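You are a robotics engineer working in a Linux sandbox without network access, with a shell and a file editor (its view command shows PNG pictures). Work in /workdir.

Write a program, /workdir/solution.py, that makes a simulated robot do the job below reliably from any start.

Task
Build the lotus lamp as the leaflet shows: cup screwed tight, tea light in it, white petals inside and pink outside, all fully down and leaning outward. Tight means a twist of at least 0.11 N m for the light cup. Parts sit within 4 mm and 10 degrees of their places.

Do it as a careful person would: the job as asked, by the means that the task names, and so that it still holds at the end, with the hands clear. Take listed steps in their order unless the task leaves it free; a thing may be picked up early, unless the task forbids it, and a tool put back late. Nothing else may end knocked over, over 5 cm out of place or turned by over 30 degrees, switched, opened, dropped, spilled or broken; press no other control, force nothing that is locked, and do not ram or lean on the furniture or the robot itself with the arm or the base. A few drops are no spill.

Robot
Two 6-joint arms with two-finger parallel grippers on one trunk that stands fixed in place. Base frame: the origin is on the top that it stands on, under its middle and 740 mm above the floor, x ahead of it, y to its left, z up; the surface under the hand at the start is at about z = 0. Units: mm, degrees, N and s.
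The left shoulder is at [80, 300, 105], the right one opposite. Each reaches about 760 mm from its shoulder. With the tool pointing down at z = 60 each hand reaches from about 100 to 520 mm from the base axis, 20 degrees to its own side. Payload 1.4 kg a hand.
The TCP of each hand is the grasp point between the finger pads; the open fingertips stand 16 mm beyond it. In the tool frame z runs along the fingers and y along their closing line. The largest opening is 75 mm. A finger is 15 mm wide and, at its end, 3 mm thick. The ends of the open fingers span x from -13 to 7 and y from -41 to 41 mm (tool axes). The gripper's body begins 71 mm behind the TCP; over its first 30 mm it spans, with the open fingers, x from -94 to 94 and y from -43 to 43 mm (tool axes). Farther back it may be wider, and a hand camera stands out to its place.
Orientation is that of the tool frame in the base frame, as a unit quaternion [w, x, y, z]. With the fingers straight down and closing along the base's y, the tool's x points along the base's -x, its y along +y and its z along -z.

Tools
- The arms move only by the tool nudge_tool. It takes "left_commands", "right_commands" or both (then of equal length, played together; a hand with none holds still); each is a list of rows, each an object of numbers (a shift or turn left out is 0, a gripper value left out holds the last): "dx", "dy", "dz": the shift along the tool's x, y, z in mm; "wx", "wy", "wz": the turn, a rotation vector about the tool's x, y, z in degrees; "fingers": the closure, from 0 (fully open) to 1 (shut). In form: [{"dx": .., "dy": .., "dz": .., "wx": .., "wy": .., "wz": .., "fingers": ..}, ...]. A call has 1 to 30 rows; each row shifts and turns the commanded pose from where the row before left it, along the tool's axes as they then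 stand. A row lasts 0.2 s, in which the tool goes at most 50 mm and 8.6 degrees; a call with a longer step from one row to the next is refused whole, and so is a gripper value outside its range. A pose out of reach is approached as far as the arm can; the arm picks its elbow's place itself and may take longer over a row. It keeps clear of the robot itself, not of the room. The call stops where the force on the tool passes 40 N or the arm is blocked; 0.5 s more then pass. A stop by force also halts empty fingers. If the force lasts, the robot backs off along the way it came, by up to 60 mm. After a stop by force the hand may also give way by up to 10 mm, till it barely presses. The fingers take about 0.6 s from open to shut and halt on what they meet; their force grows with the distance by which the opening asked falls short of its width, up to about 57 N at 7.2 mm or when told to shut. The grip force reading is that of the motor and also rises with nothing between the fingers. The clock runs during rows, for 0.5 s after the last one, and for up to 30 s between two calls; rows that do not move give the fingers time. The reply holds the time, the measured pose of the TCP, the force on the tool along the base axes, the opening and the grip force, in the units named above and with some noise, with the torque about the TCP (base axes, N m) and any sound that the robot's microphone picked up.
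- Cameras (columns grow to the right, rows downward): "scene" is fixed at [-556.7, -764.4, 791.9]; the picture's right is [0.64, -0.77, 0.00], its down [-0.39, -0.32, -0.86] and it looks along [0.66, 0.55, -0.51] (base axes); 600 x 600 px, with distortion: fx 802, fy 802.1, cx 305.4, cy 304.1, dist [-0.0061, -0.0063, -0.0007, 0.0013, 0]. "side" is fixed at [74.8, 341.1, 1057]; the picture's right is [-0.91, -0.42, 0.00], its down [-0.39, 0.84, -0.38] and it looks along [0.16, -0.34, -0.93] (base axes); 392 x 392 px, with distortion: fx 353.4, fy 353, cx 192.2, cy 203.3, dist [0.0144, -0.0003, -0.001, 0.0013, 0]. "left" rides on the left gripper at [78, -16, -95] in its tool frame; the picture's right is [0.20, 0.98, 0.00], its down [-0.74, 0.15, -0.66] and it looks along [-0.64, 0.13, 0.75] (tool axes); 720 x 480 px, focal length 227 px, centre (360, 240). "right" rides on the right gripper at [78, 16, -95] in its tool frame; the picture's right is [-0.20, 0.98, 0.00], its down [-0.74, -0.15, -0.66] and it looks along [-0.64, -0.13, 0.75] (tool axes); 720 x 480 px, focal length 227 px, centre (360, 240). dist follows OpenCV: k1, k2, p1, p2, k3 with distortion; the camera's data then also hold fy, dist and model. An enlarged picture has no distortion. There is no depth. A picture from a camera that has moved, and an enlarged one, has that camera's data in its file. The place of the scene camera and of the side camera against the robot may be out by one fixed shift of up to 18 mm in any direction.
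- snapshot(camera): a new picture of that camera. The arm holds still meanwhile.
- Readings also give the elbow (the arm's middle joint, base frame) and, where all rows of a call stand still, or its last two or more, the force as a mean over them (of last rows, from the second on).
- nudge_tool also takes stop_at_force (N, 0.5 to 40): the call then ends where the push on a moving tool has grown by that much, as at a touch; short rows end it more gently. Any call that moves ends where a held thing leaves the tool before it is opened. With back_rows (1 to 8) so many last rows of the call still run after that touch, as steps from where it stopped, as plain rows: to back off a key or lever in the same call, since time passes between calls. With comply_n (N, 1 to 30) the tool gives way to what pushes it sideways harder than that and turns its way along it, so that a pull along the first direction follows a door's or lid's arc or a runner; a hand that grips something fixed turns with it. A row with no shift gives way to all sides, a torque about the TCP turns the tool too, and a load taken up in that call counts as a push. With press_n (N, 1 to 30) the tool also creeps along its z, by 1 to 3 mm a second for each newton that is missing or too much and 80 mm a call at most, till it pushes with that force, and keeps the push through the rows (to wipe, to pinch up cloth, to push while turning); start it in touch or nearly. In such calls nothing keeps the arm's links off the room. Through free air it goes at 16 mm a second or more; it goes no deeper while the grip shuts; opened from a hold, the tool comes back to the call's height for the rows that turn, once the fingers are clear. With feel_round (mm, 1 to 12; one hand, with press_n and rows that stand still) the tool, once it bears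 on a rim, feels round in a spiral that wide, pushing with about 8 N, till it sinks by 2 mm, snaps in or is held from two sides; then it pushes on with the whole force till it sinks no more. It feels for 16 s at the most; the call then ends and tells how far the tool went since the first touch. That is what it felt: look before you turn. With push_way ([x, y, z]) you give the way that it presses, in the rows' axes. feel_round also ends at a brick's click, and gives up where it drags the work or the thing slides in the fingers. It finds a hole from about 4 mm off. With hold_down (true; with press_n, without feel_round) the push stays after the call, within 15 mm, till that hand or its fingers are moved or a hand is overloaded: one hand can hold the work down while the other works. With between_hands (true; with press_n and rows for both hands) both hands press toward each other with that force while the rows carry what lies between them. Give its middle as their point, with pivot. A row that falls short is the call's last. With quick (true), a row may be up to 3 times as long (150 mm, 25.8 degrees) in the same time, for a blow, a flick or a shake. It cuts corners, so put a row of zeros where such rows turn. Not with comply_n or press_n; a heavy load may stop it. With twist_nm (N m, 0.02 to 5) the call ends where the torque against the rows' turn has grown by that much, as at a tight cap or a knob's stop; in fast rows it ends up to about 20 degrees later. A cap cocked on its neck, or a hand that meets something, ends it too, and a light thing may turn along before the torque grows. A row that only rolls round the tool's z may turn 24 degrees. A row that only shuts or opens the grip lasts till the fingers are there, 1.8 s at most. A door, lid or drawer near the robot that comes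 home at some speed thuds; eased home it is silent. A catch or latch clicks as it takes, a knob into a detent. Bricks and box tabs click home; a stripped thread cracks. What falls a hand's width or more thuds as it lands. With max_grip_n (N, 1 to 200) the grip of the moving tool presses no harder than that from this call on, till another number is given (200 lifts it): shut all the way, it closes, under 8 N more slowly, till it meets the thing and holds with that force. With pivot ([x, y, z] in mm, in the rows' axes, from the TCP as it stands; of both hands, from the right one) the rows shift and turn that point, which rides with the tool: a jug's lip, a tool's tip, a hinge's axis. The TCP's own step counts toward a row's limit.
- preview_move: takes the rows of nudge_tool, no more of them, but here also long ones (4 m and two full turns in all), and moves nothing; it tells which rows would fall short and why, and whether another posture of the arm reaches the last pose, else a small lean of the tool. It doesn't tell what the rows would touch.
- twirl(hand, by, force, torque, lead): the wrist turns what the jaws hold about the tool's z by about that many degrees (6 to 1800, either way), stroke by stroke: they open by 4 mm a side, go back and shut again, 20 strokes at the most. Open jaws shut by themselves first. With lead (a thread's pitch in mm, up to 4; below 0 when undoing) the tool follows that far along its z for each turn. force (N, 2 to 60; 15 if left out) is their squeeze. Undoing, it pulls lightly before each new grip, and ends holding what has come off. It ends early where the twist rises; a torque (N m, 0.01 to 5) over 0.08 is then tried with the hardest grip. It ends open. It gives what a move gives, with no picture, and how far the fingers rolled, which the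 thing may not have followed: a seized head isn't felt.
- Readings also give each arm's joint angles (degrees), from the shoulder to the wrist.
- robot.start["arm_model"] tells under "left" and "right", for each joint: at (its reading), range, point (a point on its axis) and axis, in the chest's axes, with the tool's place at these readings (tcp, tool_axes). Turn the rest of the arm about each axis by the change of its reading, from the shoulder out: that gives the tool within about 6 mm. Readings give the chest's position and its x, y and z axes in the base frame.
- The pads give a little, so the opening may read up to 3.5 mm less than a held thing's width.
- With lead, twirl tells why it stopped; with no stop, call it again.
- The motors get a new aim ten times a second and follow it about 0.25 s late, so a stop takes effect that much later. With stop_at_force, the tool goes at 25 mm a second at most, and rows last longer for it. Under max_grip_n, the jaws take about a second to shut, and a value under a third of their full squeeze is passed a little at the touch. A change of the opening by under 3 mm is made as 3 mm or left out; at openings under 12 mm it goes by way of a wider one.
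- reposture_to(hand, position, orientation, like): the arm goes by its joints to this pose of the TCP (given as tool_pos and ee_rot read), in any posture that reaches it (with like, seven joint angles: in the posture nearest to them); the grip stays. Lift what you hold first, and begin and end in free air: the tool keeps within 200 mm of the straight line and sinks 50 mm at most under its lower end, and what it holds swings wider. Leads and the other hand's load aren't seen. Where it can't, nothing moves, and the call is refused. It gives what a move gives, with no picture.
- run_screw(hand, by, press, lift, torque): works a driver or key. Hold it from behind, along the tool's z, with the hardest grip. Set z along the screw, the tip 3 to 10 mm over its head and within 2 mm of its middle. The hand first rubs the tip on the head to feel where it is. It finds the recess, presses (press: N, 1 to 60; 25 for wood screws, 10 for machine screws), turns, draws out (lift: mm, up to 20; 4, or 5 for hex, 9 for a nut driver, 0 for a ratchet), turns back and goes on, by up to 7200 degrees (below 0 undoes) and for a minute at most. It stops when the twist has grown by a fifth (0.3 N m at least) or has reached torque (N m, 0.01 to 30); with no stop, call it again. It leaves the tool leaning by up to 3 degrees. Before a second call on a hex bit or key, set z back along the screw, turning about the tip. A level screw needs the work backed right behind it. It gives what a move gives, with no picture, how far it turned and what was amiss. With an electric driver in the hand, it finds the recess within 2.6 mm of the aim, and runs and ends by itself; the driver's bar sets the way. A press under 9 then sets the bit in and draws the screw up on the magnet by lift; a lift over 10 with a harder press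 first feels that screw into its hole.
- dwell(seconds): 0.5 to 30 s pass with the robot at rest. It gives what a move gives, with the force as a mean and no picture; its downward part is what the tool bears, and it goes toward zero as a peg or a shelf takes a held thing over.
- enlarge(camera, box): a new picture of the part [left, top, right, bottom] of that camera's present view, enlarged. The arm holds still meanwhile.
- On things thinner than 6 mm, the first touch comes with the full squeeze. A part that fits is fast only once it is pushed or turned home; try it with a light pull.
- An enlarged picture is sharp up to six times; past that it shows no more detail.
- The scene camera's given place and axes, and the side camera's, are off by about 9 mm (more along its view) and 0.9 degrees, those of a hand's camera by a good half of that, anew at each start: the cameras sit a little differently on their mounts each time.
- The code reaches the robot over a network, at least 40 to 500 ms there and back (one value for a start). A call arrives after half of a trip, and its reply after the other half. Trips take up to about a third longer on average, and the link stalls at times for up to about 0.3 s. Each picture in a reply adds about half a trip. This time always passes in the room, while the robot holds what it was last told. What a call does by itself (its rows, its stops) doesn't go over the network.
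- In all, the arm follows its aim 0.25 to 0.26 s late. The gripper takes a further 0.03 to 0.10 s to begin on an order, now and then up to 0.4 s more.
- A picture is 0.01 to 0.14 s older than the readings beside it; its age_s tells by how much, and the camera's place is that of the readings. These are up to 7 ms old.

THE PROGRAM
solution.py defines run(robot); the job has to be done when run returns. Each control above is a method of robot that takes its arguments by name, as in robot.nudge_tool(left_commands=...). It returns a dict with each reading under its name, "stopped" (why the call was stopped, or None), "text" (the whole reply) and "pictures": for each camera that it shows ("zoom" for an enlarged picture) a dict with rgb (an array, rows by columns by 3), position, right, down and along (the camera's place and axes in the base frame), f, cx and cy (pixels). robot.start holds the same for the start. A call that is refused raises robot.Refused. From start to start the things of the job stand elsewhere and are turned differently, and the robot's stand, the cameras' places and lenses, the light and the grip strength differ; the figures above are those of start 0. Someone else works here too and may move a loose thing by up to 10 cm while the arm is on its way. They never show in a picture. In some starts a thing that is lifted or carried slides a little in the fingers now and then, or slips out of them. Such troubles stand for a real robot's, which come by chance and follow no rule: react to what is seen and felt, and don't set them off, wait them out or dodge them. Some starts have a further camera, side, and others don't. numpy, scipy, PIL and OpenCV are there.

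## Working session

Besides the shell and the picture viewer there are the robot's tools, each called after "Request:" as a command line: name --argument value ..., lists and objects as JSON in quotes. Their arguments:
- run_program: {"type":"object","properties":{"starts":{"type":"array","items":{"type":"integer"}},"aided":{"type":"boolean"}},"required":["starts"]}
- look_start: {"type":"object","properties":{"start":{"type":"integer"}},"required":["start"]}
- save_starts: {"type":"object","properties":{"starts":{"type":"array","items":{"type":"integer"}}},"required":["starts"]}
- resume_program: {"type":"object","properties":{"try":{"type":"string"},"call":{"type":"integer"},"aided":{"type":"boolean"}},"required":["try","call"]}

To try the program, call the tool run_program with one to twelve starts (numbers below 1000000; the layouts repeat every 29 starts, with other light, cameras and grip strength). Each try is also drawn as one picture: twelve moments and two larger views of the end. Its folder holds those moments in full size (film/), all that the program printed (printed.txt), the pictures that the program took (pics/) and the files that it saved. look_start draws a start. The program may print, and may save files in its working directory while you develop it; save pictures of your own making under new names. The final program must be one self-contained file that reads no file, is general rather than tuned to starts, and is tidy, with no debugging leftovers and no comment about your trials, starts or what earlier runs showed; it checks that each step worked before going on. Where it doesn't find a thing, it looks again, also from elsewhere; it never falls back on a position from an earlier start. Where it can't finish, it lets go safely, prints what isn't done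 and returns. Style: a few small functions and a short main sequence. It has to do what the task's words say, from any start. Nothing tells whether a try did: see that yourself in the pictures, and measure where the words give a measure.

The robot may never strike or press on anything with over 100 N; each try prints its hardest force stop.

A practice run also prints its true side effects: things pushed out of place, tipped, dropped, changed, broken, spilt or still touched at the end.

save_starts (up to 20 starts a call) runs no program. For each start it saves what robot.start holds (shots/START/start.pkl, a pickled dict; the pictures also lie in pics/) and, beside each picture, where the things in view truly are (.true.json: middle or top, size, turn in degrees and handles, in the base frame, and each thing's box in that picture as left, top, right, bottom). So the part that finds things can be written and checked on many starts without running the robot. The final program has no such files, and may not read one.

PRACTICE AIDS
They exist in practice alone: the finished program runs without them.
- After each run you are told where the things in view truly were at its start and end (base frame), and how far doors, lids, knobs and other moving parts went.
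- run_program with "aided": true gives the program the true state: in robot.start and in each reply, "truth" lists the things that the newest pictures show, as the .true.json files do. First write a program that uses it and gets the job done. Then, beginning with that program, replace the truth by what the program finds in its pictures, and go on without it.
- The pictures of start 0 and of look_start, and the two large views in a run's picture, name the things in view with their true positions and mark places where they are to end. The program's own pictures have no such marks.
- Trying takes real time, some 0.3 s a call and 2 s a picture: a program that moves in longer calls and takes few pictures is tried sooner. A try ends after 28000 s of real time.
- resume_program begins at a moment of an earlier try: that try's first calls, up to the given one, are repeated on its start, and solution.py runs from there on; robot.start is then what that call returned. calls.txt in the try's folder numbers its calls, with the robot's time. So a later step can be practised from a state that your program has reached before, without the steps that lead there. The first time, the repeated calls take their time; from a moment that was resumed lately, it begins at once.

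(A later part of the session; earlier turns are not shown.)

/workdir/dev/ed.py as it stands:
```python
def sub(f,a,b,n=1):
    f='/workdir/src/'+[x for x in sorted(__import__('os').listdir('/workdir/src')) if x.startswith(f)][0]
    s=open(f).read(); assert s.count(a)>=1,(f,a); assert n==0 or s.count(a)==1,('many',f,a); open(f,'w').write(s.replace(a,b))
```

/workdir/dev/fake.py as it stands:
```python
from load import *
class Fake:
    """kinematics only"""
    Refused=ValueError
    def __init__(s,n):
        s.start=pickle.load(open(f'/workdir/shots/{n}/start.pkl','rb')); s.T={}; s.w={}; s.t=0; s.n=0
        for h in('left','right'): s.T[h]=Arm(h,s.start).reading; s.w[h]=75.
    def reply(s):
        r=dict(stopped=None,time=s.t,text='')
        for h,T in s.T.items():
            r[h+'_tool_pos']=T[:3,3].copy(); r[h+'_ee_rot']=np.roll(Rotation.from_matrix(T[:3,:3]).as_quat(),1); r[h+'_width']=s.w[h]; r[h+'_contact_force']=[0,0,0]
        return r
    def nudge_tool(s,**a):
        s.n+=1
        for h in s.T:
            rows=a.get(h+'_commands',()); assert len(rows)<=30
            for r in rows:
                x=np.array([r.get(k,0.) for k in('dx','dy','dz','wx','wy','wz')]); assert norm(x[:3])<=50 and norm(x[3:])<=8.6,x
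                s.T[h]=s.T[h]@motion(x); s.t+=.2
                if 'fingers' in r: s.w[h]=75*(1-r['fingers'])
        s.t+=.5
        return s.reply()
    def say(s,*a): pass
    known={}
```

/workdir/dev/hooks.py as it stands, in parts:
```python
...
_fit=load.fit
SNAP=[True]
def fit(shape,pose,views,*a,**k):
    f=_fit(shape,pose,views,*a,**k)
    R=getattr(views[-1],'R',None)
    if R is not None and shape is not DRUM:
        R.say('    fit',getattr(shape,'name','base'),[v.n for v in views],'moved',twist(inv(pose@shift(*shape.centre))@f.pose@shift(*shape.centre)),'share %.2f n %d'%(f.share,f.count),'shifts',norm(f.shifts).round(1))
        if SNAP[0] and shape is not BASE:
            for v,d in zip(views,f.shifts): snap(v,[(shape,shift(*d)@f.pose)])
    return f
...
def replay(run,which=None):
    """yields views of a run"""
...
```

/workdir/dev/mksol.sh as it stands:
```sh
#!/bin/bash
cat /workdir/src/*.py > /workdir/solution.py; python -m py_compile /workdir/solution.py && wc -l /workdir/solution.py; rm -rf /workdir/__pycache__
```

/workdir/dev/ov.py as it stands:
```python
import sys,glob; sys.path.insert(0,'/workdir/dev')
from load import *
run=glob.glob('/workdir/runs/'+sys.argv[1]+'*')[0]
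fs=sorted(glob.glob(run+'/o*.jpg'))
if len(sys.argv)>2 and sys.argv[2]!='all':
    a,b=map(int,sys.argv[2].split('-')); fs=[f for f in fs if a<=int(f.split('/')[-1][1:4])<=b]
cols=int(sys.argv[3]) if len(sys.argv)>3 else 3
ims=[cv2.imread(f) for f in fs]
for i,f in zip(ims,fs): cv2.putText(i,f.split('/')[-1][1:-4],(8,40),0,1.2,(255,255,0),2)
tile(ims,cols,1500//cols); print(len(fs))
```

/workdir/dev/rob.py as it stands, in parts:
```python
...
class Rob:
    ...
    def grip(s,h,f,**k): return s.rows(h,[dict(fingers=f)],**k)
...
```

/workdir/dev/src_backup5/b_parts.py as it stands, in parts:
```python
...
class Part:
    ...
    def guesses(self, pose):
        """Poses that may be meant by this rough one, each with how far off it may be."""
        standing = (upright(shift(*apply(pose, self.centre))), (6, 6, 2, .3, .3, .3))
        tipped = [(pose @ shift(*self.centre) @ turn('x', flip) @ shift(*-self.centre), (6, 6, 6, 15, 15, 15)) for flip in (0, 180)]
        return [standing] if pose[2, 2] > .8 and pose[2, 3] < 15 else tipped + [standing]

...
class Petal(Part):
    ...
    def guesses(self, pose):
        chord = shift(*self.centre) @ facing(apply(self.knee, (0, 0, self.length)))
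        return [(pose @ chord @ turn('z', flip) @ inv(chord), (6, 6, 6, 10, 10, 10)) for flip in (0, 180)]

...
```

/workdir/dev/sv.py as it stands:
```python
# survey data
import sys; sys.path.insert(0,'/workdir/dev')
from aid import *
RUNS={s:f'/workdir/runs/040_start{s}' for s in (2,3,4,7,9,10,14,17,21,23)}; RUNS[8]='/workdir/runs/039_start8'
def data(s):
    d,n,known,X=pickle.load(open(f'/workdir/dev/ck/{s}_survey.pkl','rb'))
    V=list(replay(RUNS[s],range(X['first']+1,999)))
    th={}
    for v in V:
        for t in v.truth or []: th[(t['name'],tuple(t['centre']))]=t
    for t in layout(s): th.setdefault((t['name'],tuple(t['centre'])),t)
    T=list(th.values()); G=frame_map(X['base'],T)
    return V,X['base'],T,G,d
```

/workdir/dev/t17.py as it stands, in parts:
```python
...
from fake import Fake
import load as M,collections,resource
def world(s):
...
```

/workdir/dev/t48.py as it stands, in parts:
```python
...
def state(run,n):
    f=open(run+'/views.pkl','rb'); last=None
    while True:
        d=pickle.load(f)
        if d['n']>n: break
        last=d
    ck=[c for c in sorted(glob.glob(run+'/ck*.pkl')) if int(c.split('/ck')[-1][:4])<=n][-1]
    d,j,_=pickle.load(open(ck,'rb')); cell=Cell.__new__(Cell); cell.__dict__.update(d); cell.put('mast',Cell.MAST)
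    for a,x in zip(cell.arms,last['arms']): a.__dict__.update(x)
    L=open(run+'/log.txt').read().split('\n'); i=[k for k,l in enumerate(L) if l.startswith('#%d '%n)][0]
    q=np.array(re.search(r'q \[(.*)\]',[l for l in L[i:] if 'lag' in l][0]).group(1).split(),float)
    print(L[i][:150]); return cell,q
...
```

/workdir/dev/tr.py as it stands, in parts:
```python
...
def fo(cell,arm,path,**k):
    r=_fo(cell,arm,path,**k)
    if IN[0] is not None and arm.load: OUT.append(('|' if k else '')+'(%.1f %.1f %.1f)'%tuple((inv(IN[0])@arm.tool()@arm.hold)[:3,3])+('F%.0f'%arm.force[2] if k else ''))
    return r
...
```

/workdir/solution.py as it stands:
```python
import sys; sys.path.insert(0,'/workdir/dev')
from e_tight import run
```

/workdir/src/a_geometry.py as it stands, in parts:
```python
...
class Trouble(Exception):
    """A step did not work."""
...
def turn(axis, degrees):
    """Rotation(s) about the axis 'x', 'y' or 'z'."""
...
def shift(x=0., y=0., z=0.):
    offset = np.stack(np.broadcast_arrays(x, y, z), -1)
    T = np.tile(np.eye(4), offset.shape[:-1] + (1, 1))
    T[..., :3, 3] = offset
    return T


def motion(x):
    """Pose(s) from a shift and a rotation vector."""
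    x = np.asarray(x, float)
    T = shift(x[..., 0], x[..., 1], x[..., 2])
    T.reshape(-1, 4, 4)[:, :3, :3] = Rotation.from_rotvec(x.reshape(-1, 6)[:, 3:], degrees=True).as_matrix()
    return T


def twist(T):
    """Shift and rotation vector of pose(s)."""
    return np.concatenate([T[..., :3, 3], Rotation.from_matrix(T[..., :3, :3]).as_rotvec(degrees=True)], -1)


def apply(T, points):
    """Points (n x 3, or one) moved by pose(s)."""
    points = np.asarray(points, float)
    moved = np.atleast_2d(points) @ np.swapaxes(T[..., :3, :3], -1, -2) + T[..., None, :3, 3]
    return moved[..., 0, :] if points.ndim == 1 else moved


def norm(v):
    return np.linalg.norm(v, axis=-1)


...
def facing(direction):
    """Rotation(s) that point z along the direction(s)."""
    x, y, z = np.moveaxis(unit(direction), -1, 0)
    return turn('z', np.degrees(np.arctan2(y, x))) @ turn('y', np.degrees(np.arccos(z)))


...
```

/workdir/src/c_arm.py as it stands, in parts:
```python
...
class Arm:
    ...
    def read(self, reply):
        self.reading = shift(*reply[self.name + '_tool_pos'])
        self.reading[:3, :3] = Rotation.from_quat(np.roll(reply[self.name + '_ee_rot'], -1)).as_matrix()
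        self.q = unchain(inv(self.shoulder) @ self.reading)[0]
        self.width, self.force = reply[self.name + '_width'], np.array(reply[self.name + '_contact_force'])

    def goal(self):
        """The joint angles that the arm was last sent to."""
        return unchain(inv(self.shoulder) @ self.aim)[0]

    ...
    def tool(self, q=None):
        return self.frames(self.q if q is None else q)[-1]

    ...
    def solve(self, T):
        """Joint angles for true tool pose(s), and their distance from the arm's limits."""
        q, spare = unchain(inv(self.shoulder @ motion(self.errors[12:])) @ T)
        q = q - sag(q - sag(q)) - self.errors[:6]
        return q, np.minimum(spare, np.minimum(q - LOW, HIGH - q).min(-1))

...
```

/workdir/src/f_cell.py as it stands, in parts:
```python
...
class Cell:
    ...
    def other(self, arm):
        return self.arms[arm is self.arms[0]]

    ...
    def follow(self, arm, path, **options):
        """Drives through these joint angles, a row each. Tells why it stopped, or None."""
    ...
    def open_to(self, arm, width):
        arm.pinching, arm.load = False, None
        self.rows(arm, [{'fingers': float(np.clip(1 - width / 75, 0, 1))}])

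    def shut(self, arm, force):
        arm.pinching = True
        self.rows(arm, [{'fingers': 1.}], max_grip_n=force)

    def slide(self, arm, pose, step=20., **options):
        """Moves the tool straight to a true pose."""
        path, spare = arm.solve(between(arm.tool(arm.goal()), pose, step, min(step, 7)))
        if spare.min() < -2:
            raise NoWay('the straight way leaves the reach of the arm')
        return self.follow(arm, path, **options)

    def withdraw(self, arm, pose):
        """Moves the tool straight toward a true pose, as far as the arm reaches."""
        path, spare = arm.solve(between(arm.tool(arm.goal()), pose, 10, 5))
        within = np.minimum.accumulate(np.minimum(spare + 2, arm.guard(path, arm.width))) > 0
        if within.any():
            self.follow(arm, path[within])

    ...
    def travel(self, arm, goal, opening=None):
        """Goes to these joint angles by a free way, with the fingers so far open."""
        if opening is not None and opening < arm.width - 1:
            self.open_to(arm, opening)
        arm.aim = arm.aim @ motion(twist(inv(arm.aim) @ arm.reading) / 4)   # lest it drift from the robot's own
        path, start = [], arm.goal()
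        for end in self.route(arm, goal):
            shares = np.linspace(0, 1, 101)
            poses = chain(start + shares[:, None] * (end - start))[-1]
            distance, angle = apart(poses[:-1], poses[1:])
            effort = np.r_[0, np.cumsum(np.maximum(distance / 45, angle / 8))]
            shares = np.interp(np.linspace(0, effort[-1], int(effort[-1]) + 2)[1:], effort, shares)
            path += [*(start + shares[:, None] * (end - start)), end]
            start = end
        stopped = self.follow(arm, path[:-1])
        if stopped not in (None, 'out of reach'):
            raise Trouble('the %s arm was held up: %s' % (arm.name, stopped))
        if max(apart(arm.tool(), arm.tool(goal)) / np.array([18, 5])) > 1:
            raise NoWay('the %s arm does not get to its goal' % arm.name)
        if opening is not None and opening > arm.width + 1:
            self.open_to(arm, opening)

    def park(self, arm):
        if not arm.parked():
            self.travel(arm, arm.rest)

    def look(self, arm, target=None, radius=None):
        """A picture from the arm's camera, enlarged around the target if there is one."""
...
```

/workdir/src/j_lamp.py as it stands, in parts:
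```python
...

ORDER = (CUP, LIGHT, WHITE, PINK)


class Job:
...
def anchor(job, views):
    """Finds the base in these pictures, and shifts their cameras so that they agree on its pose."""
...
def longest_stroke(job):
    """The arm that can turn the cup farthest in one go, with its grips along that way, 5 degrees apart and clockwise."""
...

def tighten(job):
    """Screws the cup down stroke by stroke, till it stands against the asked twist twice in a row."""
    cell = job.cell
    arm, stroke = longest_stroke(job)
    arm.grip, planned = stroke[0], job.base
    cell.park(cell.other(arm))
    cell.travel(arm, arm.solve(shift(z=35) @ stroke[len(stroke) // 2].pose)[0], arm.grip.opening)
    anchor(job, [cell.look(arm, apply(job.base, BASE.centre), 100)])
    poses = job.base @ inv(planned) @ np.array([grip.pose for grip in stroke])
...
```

Request:
run_program --starts '[132,126,135,129,125]' --aided true

```text
start 132: the program ran to its end; ended at 387 s after 206 calls; force stops 0; side effects: none; picture: runs/048_start132/film.png
truly, at the start (base frame, mm): lotus base middle [365.0, -23.0, 32.0], turned -90.0 degrees; lotus petal middle [369.0, 367.0, 20.0], turned 164.0 degrees; lotus petal middle [408.0, 160.0, 24.0], turned -19.0 degrees; lotus petal middle [277.0, 328.0, 23.0], turned -170.0 degrees; lotus petal middle [536.0, 290.0, 4.0], turned 29.0 degrees; lotus petal middle [136.0, 108.0, 4.0], turned 163.0 degrees; lotus petal middle [164.0, -221.0, 11.0], turned 104.0 degrees; lotus petal middle [442.0, -374.0, 4.0], turned 105.0 degrees; lotus petal middle [231.0, -259.0, 11.0], turned -176.0 degrees; lotus petal middle [273.0, -352.0, 11.0], turned 49.0 degrees; lotus petal middle [482.0, -199.0, 11.0], turned -179.0 degrees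; battery tea light middle [165.0, 28.0, 23.0], turned 126.0 degrees; light cup middle [172.0, -88.0, 14.0], turned 164.0 degrees; petal rack middle [350.0, 251.0, 14.0], turned -89.0 degrees; petal rack middle [347.0, -225.0, 14.0], turned -90.0 degrees; tail feather middle [407.0, -457.0, 10.0], turned -2.0 degrees
truly, at the end (base frame, mm): lotus base middle [365.0, -22.0, 32.0], turned -90.0 degrees; lotus petal middle [369.0, 367.0, 20.0], turned 164.0 degrees; lotus petal middle [408.0, 160.0, 24.0], turned -19.0 degrees; lotus petal middle [277.0, 328.0, 23.0], turned -170.0 degrees; lotus petal middle [536.0, 290.0, 4.0], turned 29.0 degrees; lotus petal middle [136.0, 108.0, 4.0], turned 163.0 degrees; lotus petal middle [164.0, -221.0, 11.0], turned 104.0 degrees; lotus petal middle [442.0, -374.0, 4.0], turned 105.0 degrees; lotus petal middle [231.0, -259.0, 11.0], turned -176.0 degrees; lotus petal middle [273.0, -352.0, 11.0], turned 49.0 degrees; lotus petal middle [482.0, -199.0, 11.0], turned -179.0 degrees; battery tea light middle [165.0, 28.0, 23.0], turned 126.0 degrees; light cup middle [365.0, -22.0, 67.0], turned -44.0 degrees; petal rack middle [347.0, -225.0, 14.0], turned -90.0 degrees; leaflet middle [629.0, -16.0, 133.0], turned -88.0 degrees; petal rack middle [350.0, 251.0, 14.0], turned -89.0 degrees
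dropped (-90.0, 38.0)
tight (-90.0, 38.0)
ccw 0.05 -0.3:-0.14 -0.7:-0.16 -1.6:-0.26 -2.8:-0.16 -3.8:-0.16 -4.8:-0.15 -5.7:-0.19 -6.4:-0.20 -7.7:-0.14 -8.7:-0.18 -9.5:-0.25 -10.4:-0.21 (-90.0, 42.0)
cw  0.07 -0.0:-0.13 -0.2:0.00 0.3:0.14 0.9:0.19 2.1:0.20 3.0:0.24 3.8:0.33 (-90.0, 38.0)
ccw 0.12 -0.2:-0.04 -0.8:-0.17 -1.7:-0.12 -2.5:-0.22 -3.2:-0.22 -4.2:-0.22 -5.2:-0.21 -6.3:-0.17 -7.4:-0.22 -8.2:-0.20 -9.3:-0.21 -10.3:-0.23 (-90.0, 46.0)

start 126: the program ran to its end; ended at 432 s after 253 calls; force stops 0; side effects: none; picture: runs/048_start126/film.png
truly, at the start (base frame, mm): lotus base middle [340.0, 26.0, 32.0], turned 0.0 degrees; lotus petal middle [258.0, 351.0, 48.0], turned -90.0 degrees; lotus petal middle [158.0, 382.0, 4.0], turned -25.0 degrees; lotus petal middle [374.0, 411.0, 4.0], turned -81.0 degrees; lotus petal middle [501.0, 414.0, 4.0], turned -41.0 degrees; lotus petal middle [378.0, 233.0, 48.0], turned -90.0 degrees; lotus petal middle [112.0, -22.0, 11.0], turned 169.0 degrees; lotus petal middle [452.0, -125.0, 11.0], turned 59.0 degrees; lotus petal middle [294.0, -264.0, 27.0], turned 13.0 degrees; lotus petal middle [139.0, 160.0, 11.0], turned 119.0 degrees; lotus petal middle [137.0, -142.0, 11.0], turned 93.0 degrees; battery tea light middle [104.0, 43.0, 23.0], turned 82.0 degrees; light cup middle [207.0, 74.0, 14.0], turned -102.0 degrees; petal rack middle [297.0, 275.0, 14.0], turned -90.0 degrees; tail feather middle [432.0, -407.0, 10.0], turned 2.0 degrees; tail feather middle [357.0, -407.0, 10.0], turned -2.0 degrees
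truly, at the end (base frame, mm): lotus base middle [341.0, 27.0, 32.0], turned -1.0 degrees; lotus petal middle [258.0, 351.0, 48.0], turned -90.0 degrees; lotus petal middle [158.0, 382.0, 4.0], turned -25.0 degrees; lotus petal middle [374.0, 411.0, 4.0], turned -81.0 degrees; lotus petal middle [501.0, 414.0, 4.0], turned -41.0 degrees; lotus petal middle [378.0, 233.0, 48.0], turned -90.0 degrees; lotus petal middle [112.0, -22.0, 11.0], turned 169.0 degrees; lotus petal middle [452.0, -125.0, 11.0], turned 59.0 degrees; lotus petal middle [294.0, -264.0, 27.0], turned 13.0 degrees; lotus petal middle [139.0, 160.0, 11.0], turned 119.0 degrees; lotus petal middle [137.0, -142.0, 11.0], turned 93.0 degrees; battery tea light middle [104.0, 43.0, 23.0], turned 82.0 degrees; light cup middle [341.0, 27.0, 67.0], turned -65.0 degrees; petal rack middle [297.0, -175.0, 14.0], turned -90.0 degrees; tail feather middle [212.0, -408.0, 10.0], turned 0.0 degrees; tail feather middle [285.0, -407.0, 10.0], turned 1.0 degrees
dropped (0.0, 287.0)
tight (0.0, 287.0)
ccw 0.00 -0.1:-0.12 -0.6:-0.17 -1.1:-0.19 -2.7:-0.25 -3.1:-0.19 -4.2:-0.20 -5.5:-0.23 -6.1:-0.23 -7.3:-0.22 -8.4:-0.19 -9.5:-0.23 -10.6:-0.18 (0.0, 296.0)
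cw  0.02 0.1:0.07 0.6:0.18 1.2:0.20 2.3:0.21 3.4:0.24 4.5:0.19 5.4:0.25 6.3:0.17 7.4:0.19 8.5:0.20 9.3:0.26 10.4:0.21 11.2:0.35 (-1.0, 287.0)
ccw 0.05 -0.5:-0.07 -0.9:-0.14 -1.5:-0.19 -2.5:-0.25 -3.5:-0.20 -4.6:-0.22 -5.6:-0.22 -6.5:-0.22 -7.4:-0.23 -8.6:-0.19 -9.7:-0.23 -10.7:-0.20 (-1.0, 296.0)

start 135: the program ran to its end; ended at 464 s after 225 calls; force stops 0; side effects: none; picture: runs/048_start135/film.png
truly, at the start (base frame, mm): lotus base middle [381.0, -1.0, 32.0], turned -94.0 degrees; lotus petal middle [169.0, 405.0, 4.0], turned 93.0 degrees; lotus petal middle [308.0, 225.0, 48.0], turned -90.0 degrees; lotus petal middle [108.0, 153.0, 4.0], turned -141.0 degrees; lotus petal middle [295.0, 394.0, 4.0], turned 70.0 degrees; lotus petal middle [483.0, 182.0, 4.0], turned 52.0 degrees; lotus petal middle [147.0, -121.0, 11.0], turned -101.0 degrees; lotus petal middle [353.0, -352.0, 11.0], turned 75.0 degrees; lotus petal middle [179.0, -299.0, 11.0], turned -143.0 degrees; lotus petal middle [475.0, -275.0, 11.0], turned 180.0 degrees; lotus petal middle [213.0, -174.0, 11.0], turned -138.0 degrees; battery tea light middle [239.0, -12.0, 23.0], turned 130.0 degrees; light cup middle [222.0, 61.0, 14.0], turned 93.0 degrees; petal rack middle [347.0, 225.0, 14.0], turned -90.0 degrees; petal rack middle [347.0, -225.0, 14.0], turned -90.0 degrees; tail feather middle [407.0, -457.0, 10.0], turned -2.0 degrees
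truly, at the end (base frame, mm): lotus base middle [383.0, -2.0, 32.0], turned -92.0 degrees; lotus petal middle [169.0, 405.0, 4.0], turned 93.0 degrees; lotus petal middle [308.0, 225.0, 48.0], turned -90.0 degrees; lotus petal middle [108.0, 153.0, 4.0], turned -141.0 degrees; lotus petal middle [295.0, 394.0, 4.0], turned 70.0 degrees; lotus petal middle [483.0, 182.0, 4.0], turned 52.0 degrees; lotus petal middle [147.0, -121.0, 11.0], turned -101.0 degrees; lotus petal middle [353.0, -352.0, 11.0], turned 75.0 degrees; lotus petal middle [179.0, -299.0, 11.0], turned -143.0 degrees; lotus petal middle [475.0, -275.0, 11.0], turned 180.0 degrees; lotus petal middle [213.0, -174.0, 11.0], turned -138.0 degrees; battery tea light middle [239.0, -12.0, 23.0], turned 130.0 degrees; light cup middle [383.0, -2.0, 67.0], turned 137.0 degrees; petal rack middle [347.0, -225.0, 14.0], turned -90.0 degrees; petal rack middle [347.0, 225.0, 14.0], turned -90.0 degrees; leaflet middle [646.0, 0.0, 133.0], turned -90.0 degrees
dropped (-94.0, 221.0)
tight (-94.0, 220.0)
ccw 0.02 -0.2:-0.17 -0.6:-0.20 -1.3:-0.23 -2.9:-0.20 -3.8:-0.20 -4.4:-0.21 -5.5:-0.21 -6.4:-0.20 -7.5:-0.24 -8.4:-0.20 -10.0:-0.20 -10.9:-0.16 (-94.0, 231.0)
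cw  -0.09 0.3:0.18 0.6:0.18 1.8:0.24 2.4:0.20 3.5:0.21 4.8:0.09 5.7:0.22 6.3:0.21 7.6:0.22 8.5:0.17 9.4:0.23 10.6:0.20 11.6:0.21 12.0:0.15 13.4:0.23 14.7:0.22 15.6:0.24 16.2:0.32 (-94.0, 220.0)
ccw -0.02 0.0:-0.16 -0.5:-0.23 -1.6:-0.22 -2.7:-0.26 -3.5:-0.22 -4.8:-0.27 -6.0:-0.22 -6.8:-0.18 -8.1:-0.21 -8.9:-0.18 -10.1:-0.22 -10.8:-0.21 (-92.0, 229.0)

start 129: the program crashed; ended at 201 s after 85 calls; force stops 0; side effects: none; picture: runs/048_start129/film.png
truly, at the start (base frame, mm): lotus base middle [432.0, 93.0, 32.0], turned 3.0 degrees; lotus petal middle [239.0, 464.0, 4.0], turned 156.0 degrees; lotus petal middle [151.0, 383.0, 4.0], turned 94.0 degrees; lotus petal middle [472.0, 324.0, 4.0], turned -18.0 degrees; lotus petal middle [526.0, 411.0, 4.0], turned -132.0 degrees; lotus petal middle [252.0, 149.0, 4.0], turned 123.0 degrees; lotus petal middle [259.0, 55.0, 11.0], turned 37.0 degrees; lotus petal middle [279.0, -256.0, 11.0], turned 73.0 degrees; lotus petal middle [346.0, -247.0, 23.0], turned 5.0 degrees; lotus petal middle [137.0, -194.0, 11.0], turned 68.0 degrees; lotus petal middle [152.0, -87.0, 11.0], turned -47.0 degrees; battery tea light middle [181.0, 294.0, 23.0], turned -13.0 degrees; light cup middle [118.0, 53.0, 14.0], turned -43.0 degrees; petal rack middle [347.0, 325.0, 14.0], turned -90.0 degrees; tail feather middle [407.0, -357.0, 10.0], turned -2.0 degrees; tail feather middle [335.0, -357.0, 10.0], turned 1.0 degrees
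truly, at the end (base frame, mm): lotus base middle [432.0, 93.0, 32.0], turned 3.0 degrees; lotus petal middle [239.0, 464.0, 4.0], turned 156.0 degrees; lotus petal middle [151.0, 383.0, 4.0], turned 94.0 degrees; lotus petal middle [472.0, 324.0, 4.0], turned -18.0 degrees; lotus petal middle [526.0, 411.0, 4.0], turned -132.0 degrees; lotus petal middle [252.0, 149.0, 4.0], turned 123.0 degrees; lotus petal middle [259.0, 55.0, 11.0], turned 37.0 degrees; lotus petal middle [279.0, -256.0, 11.0], turned 73.0 degrees; lotus petal middle [346.0, -247.0, 23.0], turned 5.0 degrees; lotus petal middle [137.0, -194.0, 11.0], turned 68.0 degrees; lotus petal middle [152.0, -87.0, 11.0], turned -47.0 degrees; battery tea light middle [181.0, 294.0, 23.0], turned -13.0 degrees; light cup middle [118.0, 49.0, 14.0], turned -44.0 degrees; tail feather middle [262.0, -358.0, 10.0], turned 0.0 degrees; tail feather middle [335.0, -357.0, 10.0], turned 1.0 degrees; empty peacock plaque middle [364.0, -620.0, 20.0], turned -90.0 degrees
Traceback (most recent call last):
  File "/workdir/dev/e_tight.py", line 10, in run
    job.note(M.calibrate(cell)); M.survey(job); M.fit_part(job,CUP)
                                                ~~~~~~~~~~^^^^^^^^^
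  File "/workdir/dev/tr.py", line 17, in g
    try: r=f(*a,**k)
           ~^^^^^^^^
  File "/workdir/src/j_lamp.py", line 218, in fit_part
    arm = fetch(job, part, endings)
  File "/workdir/src/j_lamp.py", line 107, in fetch
    cell.slide(arm, shift(z=35) @ arm.tool(arm.goal()), 12)
    ~~~~~~~~~~^^^^^^^^^^^^^^^^^^^^^^^^^^^^^^^^^^^^^^^^^^^^^
  File "/workdir/src/f_cell.py", line 128, in slide
    return self.follow(arm, path, **options)
           ~~~~~~~~~~~^^^^^^^^^^^^^^^^^^^^^^
  File "/workdir/dev/tr.py", line 72, in fo
    r=_fo(cell,arm,path,**k)
  File "/workdir/dev/hooks.py", line 29, in follow
    r=_follow(cell,arm,path,**k); T=arm.shoulder@chain(np.array(path[-1]))[-1]
  File "/workdir/src/f_cell.py", line 107, in follow
    stopped = self.rows(arm, [dict(zip(('dx', 'dy', 'dz', 'wx', 'wy', 'wz'), step)) for step in steps.tolist()], **options)
  File "/workdir/src/f_cell.py", line 113, in rows
    return self.command(arm, 'nudge_tool', **{arm.name + '_commands': rows}, **options)['stopped']
           ~~~~~~~~~~~~^^^^^^^^^^^^^^^^^^^^^^^^^^^^^^^^^^^^^^^^^^^^^^^^^^^^^^^^^^^^^^^^
  File "/workdir/src/f_cell.py", line 99, in command
    raise Trouble('the %s slipped out of the fingers' % part.name)
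load.Trouble: the cup slipped out of the fingers

start 125: the program ran to its end; ended at 387 s after 210 calls; force stops 0; side effects: none; picture: runs/048_start125/film.png
truly, at the start (base frame, mm): lotus base middle [402.0, 88.0, 32.0], turned -84.0 degrees; lotus petal middle [303.0, 447.0, 19.0], turned 167.0 degrees; lotus petal middle [185.0, 481.0, 4.0], turned 66.0 degrees; lotus petal middle [250.0, 199.0, 5.0], turned 45.0 degrees; lotus petal middle [181.0, 335.0, 4.0], turned 110.0 degrees; lotus petal middle [565.0, 439.0, 4.0], turned -51.0 degrees; lotus petal middle [196.0, 107.0, 11.0], turned 88.0 degrees; lotus petal middle [177.0, -54.0, 15.0], turned 11.0 degrees; lotus petal middle [232.0, -183.0, 11.0], turned -2.0 degrees; lotus petal middle [336.0, -265.0, 11.0], turned -80.0 degrees; lotus petal middle [162.0, -123.0, 11.0], turned -14.0 degrees; battery tea light middle [159.0, 244.0, 23.0], turned -110.0 degrees; light cup middle [484.0, 309.0, 14.0], turned 149.0 degrees; petal rack middle [347.0, 325.0, 14.0], turned -90.0 degrees; tail feather middle [407.0, -357.0, 10.0], turned -2.0 degrees; tail feather middle [335.0, -357.0, 10.0], turned 1.0 degrees
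truly, at the end (base frame, mm): lotus base middle [401.0, 89.0, 32.0], turned -87.0 degrees; lotus petal middle [303.0, 447.0, 19.0], turned 167.0 degrees; lotus petal middle [185.0, 481.0, 4.0], turned 66.0 degrees; lotus petal middle [250.0, 199.0, 5.0], turned 45.0 degrees; lotus petal middle [181.0, 335.0, 4.0], turned 110.0 degrees; lotus petal middle [565.0, 439.0, 4.0], turned -51.0 degrees; lotus petal middle [196.0, 107.0, 11.0], turned 88.0 degrees; lotus petal middle [177.0, -54.0, 15.0], turned 11.0 degrees; lotus petal middle [232.0, -183.0, 11.0], turned -2.0 degrees; lotus petal middle [336.0, -265.0, 11.0], turned -80.0 degrees; lotus petal middle [162.0, -123.0, 11.0], turned -14.0 degrees; battery tea light middle [159.0, 244.0, 23.0], turned -110.0 degrees; light cup middle [401.0, 89.0, 67.0], turned 127.0 degrees; petal rack middle [347.0, -125.0, 14.0], turned -90.0 degrees; leaflet middle [652.0, 109.0, 133.0], turned -90.0 degrees; petal rack middle [347.0, 325.0, 14.0], turned -90.0 degrees
dropped (-84.0, 206.0)
tight (-88.0, 205.0)
ccw 0.05 -0.1:-0.07 -0.2:-0.23 -1.4:-0.24 -2.5:-0.19 -3.4:-0.15 -4.2:-0.24 -5.4:-0.24 -6.4:-0.18 -7.3:-0.27 -8.2:-0.22 -9.4:-0.21 -9.9:-0.21 (-87.0, 213.0)
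cw  0.07 0.1:0.11 0.4:0.20 1.6:0.20 2.2:0.21 3.4:0.21 4.5:0.24 5.2:0.25 6.2:0.26 7.5:0.21 8.1:0.29 8.5:0.30 9.0:0.44 (-87.0, 205.0)
ccw 0.03 -0.2:-0.14 -0.5:-0.14 -1.4:-0.24 -2.6:-0.24 -3.7:-0.22 -4.5:-0.24 -5.6:-0.18 -6.4:-0.16 -7.4:-0.24 -8.7:-0.17 -9.5:-0.20 -10.5:-0.24 (-87.0, 214.0)
```

```bash
cd /workdir/runs; tail -22 048_start129/log.txt | cut -c1-260; grep -A12 'seize.*cup' 047_start129/log.txt | head -20 | cut -c1-200; cd ../dev; python ov.py 048_start129 76-85 3
```

```text
    lag [-0.65  0.03  1.63] [ 0.05  0.29 -0.39] q [-68. -30. 146.  34.  -6. -32.]
#76 t=185.3 nudge_tool left n=12  [190.3, 38.3, 60.8] F [-2.8, 2.9, -0.5] M [-0.06, -0.04, -0.06] w 15.4 0.1 
    lag [1.99 0.27 0.35] [ 0.07 -0.58 -0.27] q [ -51.   14.  105.   72.    7. -100.]
    fit cup [75, 77] moved [ 1.74  1.22 -0.8   0.04  0.15 -0.  ] share 0.86 n 302 shifts [1.2 1.3]
==   best_fit cup [75, 77] share 0.86 n 302 moved 2.3/0
== seize left cup wall
#78 t=190.4 nudge_tool left n=16  [109.7, 44.1, 78.9] F [-0.3, 3.5, -1.4] M [0.06, -0.05, 0.04] w 15.4 0.1 
    lag [ 0.61 -0.67  0.68] [ 0.12 -0.25  0.44] q [-73.   4. 110.  63.   2. -29.]
#79 t=191.8 nudge_tool left n=1  [109.2, 44.1, 78.8] F [1.5, -3.8, 1.3] M [0.06, -0.02, 0.08] w 57.4 0.2 
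    shown cup 0.97
    fit cup [75, 77, 80] moved [ 0.29 -0.47 -0.48 -0.05  0.04  0.32] share 0.83 n 442 shifts [1.  1.7 0.1]
#81 t=194.0 nudge_tool left n=3  [109.5, 43.7, 48.5] F [-0.8, 0.2, 1.0] M [0.03, 0.0, 0.0] w 57.4 0.0 
    lag [ 0.55 -0.63  1.75] [-0.16 -0.18  0.12] q [-73.   6. 116.  56.   2. -29.]
#82 t=195.7 nudge_tool left n=4 {'stop_at_force': 25} [109.6, 44.0, 34.3] F [0.5, -0.3, 1.0] M [0.01, 0.02, 0.02] w 57.4 0.0 
    lag [ 0.87 -0.34  1.56] [-0.12 -0.07  0.12] q [-73.   7. 118.  52.   3. -29.]
#83 t=196.9 nudge_tool left n=1  [108.9, 43.6, 32.4] F [0.1, 0.9, 1.3] M [0.04, 0.0, -0.04] w 57.4 0.1 
    lag [ 1.05 -1.1   1.2 ] [-0.13 -0.08 -0.03] q [-73.   7. 118.  52.   3. -29.]
#84 t=199.0 nudge_tool left n=1 {'max_grip_n': 20.0} [108.4, 44.1, 31.8] F [0.1, 0.5, -0.9] M [-0.02, -0.01, 0.01] w 44.1 16.4 
==   width 44.1 of 45.6 slid [ 0.   0.   0.9 -0.  -0.1  0. ]
#85 t=200.9 nudge_tool left n=3  [109.1, 43.7, 65.6] F [1.6, -3.2, 0.6] M [-0.03, -0.01, -0.04] w 35.3 0.1 STOP stopped in row 3 (left hand): the held thing left the tool; the commanded pose is now the measured one
    | stopped in row 3 (left hand): the held thing left the tool; the commanded pose is now the measured one
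== !!!! fit_part the cup slipped out of the fingers ['fit_part:218', 'fetch:107', 'slide:128', 'fo:72', 'follow:29', 'follow:107', 'rows:113', 'command:99']
== seize left cup wall
#78 t=188.1 nudge_tool left n=11  [109.0, 43.4, 77.3] F [0.1, -1.3, -2.2] M [-0.05, 0.04, 0.05] w 15.4 0.1 
    lag [ 0.45 -0.92 -0.25] [-0.02  0.44  0.65] q [-73.   5. 111.  63.   3. -30.]
#79 t=189.9 nudge_tool left n=1  [109.3, 43.4, 77.7] F [-0.7, 0.7, -0.3] M [0.0, -0.04, 0.04] w 57.4 0.0 
    shown cup 0.97
    fit cup [75, 77, 80] moved [ 0.61  0.11 -0.6  -0.03  0.03 -0.53] share 0.83 n 444 shifts [0.8 1.5 0.2]
#81 t=192.2 nudge_tool left n=3  [109.8, 43.6, 47.2] F [-0.4, 0.1, 0.2] M [0.05, 0.02, 0.0] w 57.4 0.0 
    lag [ 1.03 -0.76  1.32] [-0.08  0.2   0.21] q [-73.   6. 116.  56.   3. -29.]
#82 t=193.9 nudge_tool left n=4 {'stop_at_force': 25} [109.5, 43.4, 33.7] F [-0.6, 0.1, 1.2] M [0.02, 0.02, 0.01] w 57.4 0.0 
    lag [ 0.93 -0.93  1.85] [-0.24  0.13  0.17] q [-73.   7. 118.  52.   3. -29.]
#83 t=195.0 nudge_tool left n=1  [108.7, 44.6, 31.4] F [0.4, 0.3, 0.8] M [0.0, -0.01, 0.03] w 57.4 0.1 
    lag [ 0.99 -0.69  1.35] [-0.24  0.13  0.17] q [-73.   7. 119.  52.   3. -29.]
#84 t=197.1 nudge_tool left n=1 {'max_grip_n': 20.0} [108.8, 45.1, 31.1] F [-0.2, -0.7, 0.7] M [-0.02, 0.03, -0.04] w 44.1 16.5 
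2
```

View /workdir/dev/v.png

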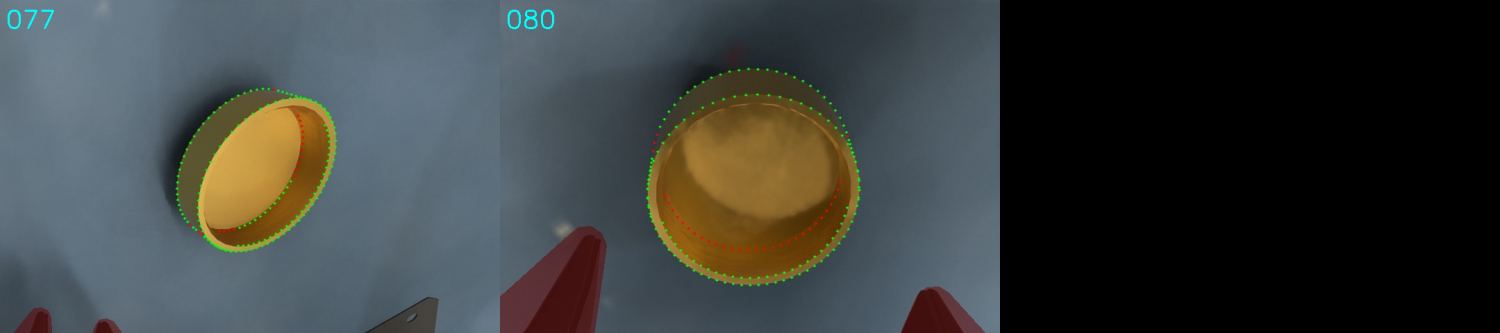

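```bash
cd /workdir/dev; grep -n '\.force' ../src/*.py; cat > e3.py <<'E'
from ed import sub
sub('c',"""        self.width, self.force = reply[self.name + '_width'], np.array(reply[self.name + '_contact_force'])
""","""        self.width, self.moment = reply[self.name + '_width'], reply[self.name + '_moment']

    def realign(self, share):
        \"\"\"Draws the aim toward the reading, lest it drift away from the one that the robot keeps.\"\"\"
        self.aim = self.aim @ motion(share * twist(inv(self.aim) @ self.reading))
""")
sub('f',"""        arm.aim = arm.aim @ motion(twist(inv(arm.aim) @ arm.reading) / 4)   # lest it drift from the robot's own
""","""        arm.realign(.25)
""")
s=open('/workdir/src/j_lamp.py').read()
a=s.index('def tighten(job):')
s=s[:a]+'''def bears_twist(cell, arm, path):
    """Turns on in small steps, and tells whether the twist rises to that of a tight cup."""
    for q in np.linspace(path[0], path[5], 20)[1:]:
        cell.follow(arm, [q])
        if arm.moment[2] > PROOF_TWIST:
            return True
    return False


def tighten(job):
    """Screws the cup down stroke by stroke till the twist rises, and then proves it tight."""
    cell = job.cell
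    arm, stroke = longest_stroke(job)
    opening, planned = stroke[0].opening, job.base
    cell.park(cell.other(arm))
    cell.travel(arm, arm.solve(shift(z=35) @ stroke[len(stroke) // 2].pose)[0], opening)
    anchor(job, [cell.look(arm, apply(job.base, BASE.centre), 100)])
    poses = job.base @ inv(planned) @ np.array([grip.pose for grip in stroke])
    cell.slide(arm, poses[len(poses) // 2], 6, stop_at_force=20)
    path, stopped = arm.solve(poses)[0], None
    for _ in range(30):
        arm.realign(.5)
        cell.follow(arm, path[norm(path - arm.q).argmin()::-1])
        cell.shut(arm, 28)
        if abs(arm.width - 44) > 3:
            job.filled.discard((CUP, 0))
            raise Trouble('the cup is not on its stud')
        if stopped:
            job.tight, stopped = bears_twist(cell, arm, path), None
        else:
            stopped = cell.follow(arm, path[1:], twist_nm=.2)
        cell.open_to(arm, opening)
        if job.tight:
            cell.withdraw(arm, shift(z=35) @ arm.tool(arm.goal()))
            return
    raise Trouble('the cup does not get tight')
'''
s=s.replace("ORDER = (CUP, LIGHT, WHITE, PINK)\n","ORDER = (CUP, LIGHT, WHITE, PINK)\nPROOF_TWIST = .3    # N m as read; with the joints' friction taken off, that leaves well over the 0.11 asked\n")
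open('/workdir/src/j_lamp.py','w').write(s)
E
python e3.py; sed -i "s/'F%.0f'%arm.force\[2\]/'F%.0f'%R.last[arm.name+'_contact_force'][2]/" tr.py; sed -i "s/r\[h+'_contact_force'\]=\[0,0,0\]/r[h+'_contact_force']=[0,0,0]; r[h+'_moment']=[0,0,1]/" fake.py; grep -n "moment\|force" fake.py | head; sed -n '/^#105 /,/^#112 /p' ../runs/047_start128/log.txt | cut -c1-150; python ov.py 047_start130 436-444 3
```

```text
../src/c_arm.py:103:        self.width, self.force = reply[self.name + '_width'], np.array(reply[self.name + '_contact_force'])
11:            r[h+'_tool_pos']=T[:3,3].copy(); r[h+'_ee_rot']=np.roll(Rotation.from_matrix(T[:3,:3]).as_quat(),1); r[h+'_width']=s.w[h]; r[h+'_contact_force']=[0,0,0]; r[h+'_moment']=[0,0,1]
#105 t=205.2 nudge_tool left n=3  [401.0, 43.4, 110.0] F [0.1, 0.1, -1.9] M [-0.06, -0.04, -0.02] w 52.9 0.0 
    lag [ 1.14  0.11 -1.22] [ 0.1  -0.05 -0.12] q [-37.  33.  64.  70.  -1.  -2.]
    shown cup 0.98
==   shown cup 0.98 [0.97, 0.95]
== tighten
#108 t=208.8 nudge_tool right n=12  [244.4, -484.1, 233.0] F [-0.1, 1.1, -3.2] M [-0.03, -0.05, -0.05] w 15.1 0.0 
    lag [ 0.36 -0.06 -0.73] [ 0.51 -0.14 -0.49] q [-45. -25. 105.  60.  -0.   1.]
#109 t=209.6 nudge_tool left n=1  [403.8, 44.4, 125.3] F [-5.8, 4.2, -3.6] M [0.01, -0.07, 0.08] w 52.9 0.1 
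    lag [0.84 1.52 1.14] [-0.   -0.35  0.42] q [-37.  35.  59.  74.  -0.   2.]
#110 t=211.1 nudge_tool left n=1  [404.1, 44.8, 125.9] F [0.4, -0.6, 0.5] M [0.03, -0.02, -0.03] w 57.7 0.1 
    fit base [111] moved [-0.03 -0.8   0.02  0.07  0.   -0.02] share 0.77 n 239 shifts [0.]
#112 t=213.3 nudge_tool left n=6 {'stop_at_force': 20} [402.8, 43.4, 89.1] F [4.3, -1.8, 1.2] M [0.01, 0.08, -0.02] w 57.7 0.1 
6
```

View /workdir/dev/v.png

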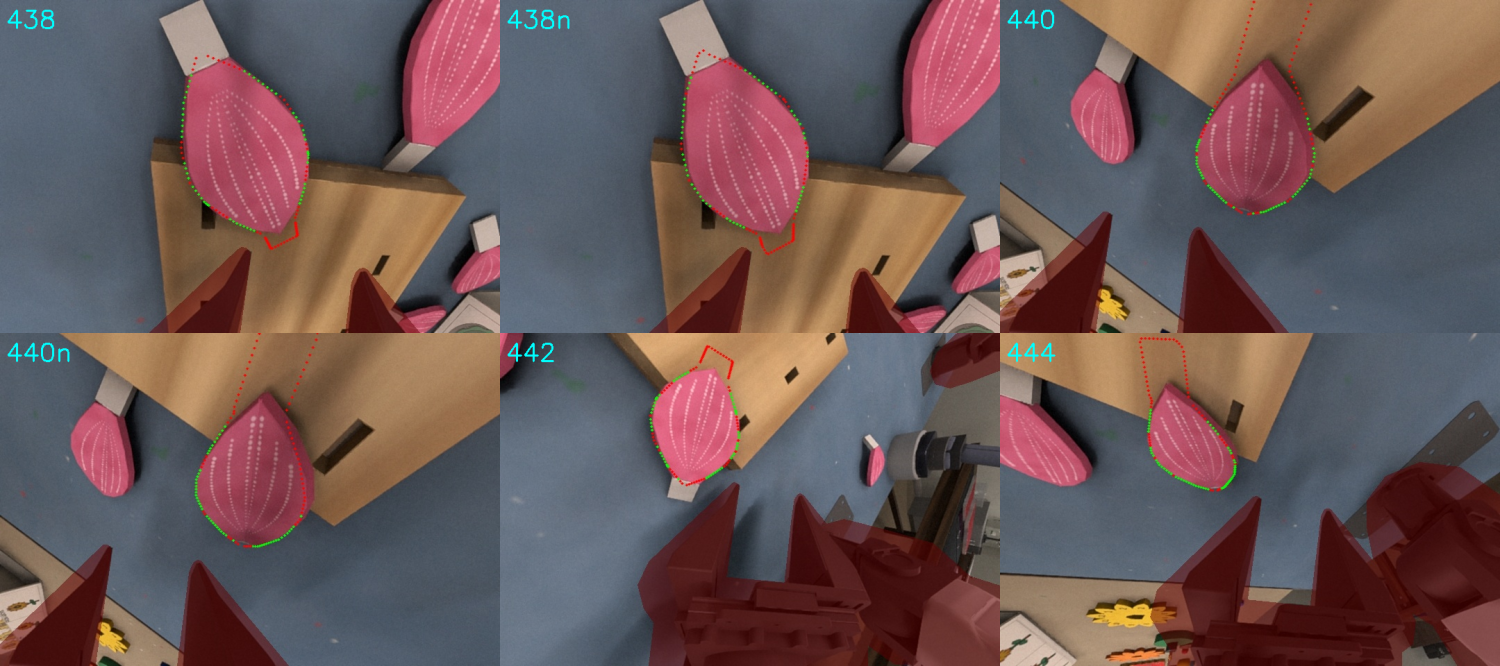

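```bash
cd /workdir/dev; cat > e3.py <<'E'
from ed import sub
sub('b','''        chord = shift(*self.centre) @ facing(apply(self.knee, (0, 0, self.length)))
        return [(pose @ chord @ turn('z', flip) @ inv(chord), (6, 6, 6, 10, 10, 10)) for flip in (0, 180)]
''','''        chord = shift(*self.centre) @ facing(apply(self.knee, (0, 0, self.length)))
        blade = self.knee @ shift(z=.47 * self.length)
        flips = [frame @ turn(axis, angle) @ inv(frame)
                 for frame, axis, angle in ((chord, 'z', 0), (chord, 'z', 180), (blade, 'y', 180), (blade, 'x', 180))]
        return [(pose @ flip, (6, 6, 6, 10, 10, 10)) for flip in flips]
''')
sub('i',"for pose, doubt in guesses * 3]","for pose, doubt in guesses * 2]")
E
python e3.py; cat > t49.py <<'E'
from aid import *
import load as M
run='/workdir/runs/047_start130'
V=list(replay(run,[438,440]))
for v in V: v.slack=1.2
ck=[c for c in sorted(glob.glob(run+'/ck*.pkl')) if int(c.split('/ck')[-1][:4])<=435][-1]
j=pickle.load(open(ck,'rb'))[1]
t=min(j['loose'],key=lambda t:norm(apply(t.pose,t.part.centre)-[304,327,30]))
SNAP[0]=False
for p,d in t.part.guesses(t.pose):
    f=hooks._fit(t.part,p,V,d,(8,6,4,3,2,1.3,1,1,1)) if 0 else M.fit(t.part,p,V,d,(8,6,4,3,2,1.3,1,1,1)); print(f.share,f.count)
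E
sed -i 's/^import load as M/import load as M,hooks; M.fit=hooks._fit/' t49.py; python t49.py; (python t15.py 4 7 9 14 > a.out 2>&1 &  python t15.py 17 21 3 10 > b.out 2>&1; wait); cat a.out b.out
```

```text
0.4125 99
0.390625 100
0.9446808510638298 222
0.5414847161572053 124
4 38.5 34530 12 p3/3 p3/1 p2/1 p2/2 p2/0 t1/0 w3/2 w2/2 w3/3 w6/8 w2/4 c1/0
7 46.5 33491 12 p3/2 p2/15 p4/17 p1/2 p1/1 t1/0 w3/3 w1/1 w1/1 w2/1 w1/5 c2/0
9 43.2 34641 12 p3/2 p3/1 p1/2 p2/1 p1/15 t1/0 w1/2 w1/12 w2/3 w2/1 w2/1 c3/0
14 38.6 31735 12 p1/4 p1/1 p1/2 p1/2 p1/1 t1/0 w1/5 w1/2 w2/3 w2/4 w1/1 c2/0
17 38.1 31894 12 p1/3 p2/2 p2/12 p1/1 p2/1 t2/0 w3/4 w2/3 w2/3 w4/1 w1/2 c4/0
21 42.6 32501 12 p2/4 p2/7 p2/4 p3/2 p2/1 t2/0 w5/4 w3/2 w3/3 w3/3 w4/3 c3/0
3 40.8 31916 12 p4/2 p4/4 p4/2 p1/2 p12/179 t3/0 w3/7 w4/1 w3/4 w3/1 w3/2 c3/0
10 43.9 36870 12 p1/2 p1/2 p1/1 p1/1 p1/0 t1/0 w2/3 w1/6 w2/3 w2/3 w2/4 c1/0
```

```bash
cd /workdir/dev; python t17.py 5 2>&1 | tail -3; ./mksol.sh; cp ../solution.py sol_v1.py
```

```text
5 [438. 223.] Lw>0:3 [l195] Lw>0:5 RtLb>2:2 RtLb>0:2 RtLb>3:3 LtRb>1:3 RtLb>4:4 LtRb>1:2 LtRb>0:2 LbRtLb>2:3 LbRtLb>3:3 LbRtLb>4:2 cpu 33 sim 828 calls 383 rss 209
1821 /workdir/solution.py
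```

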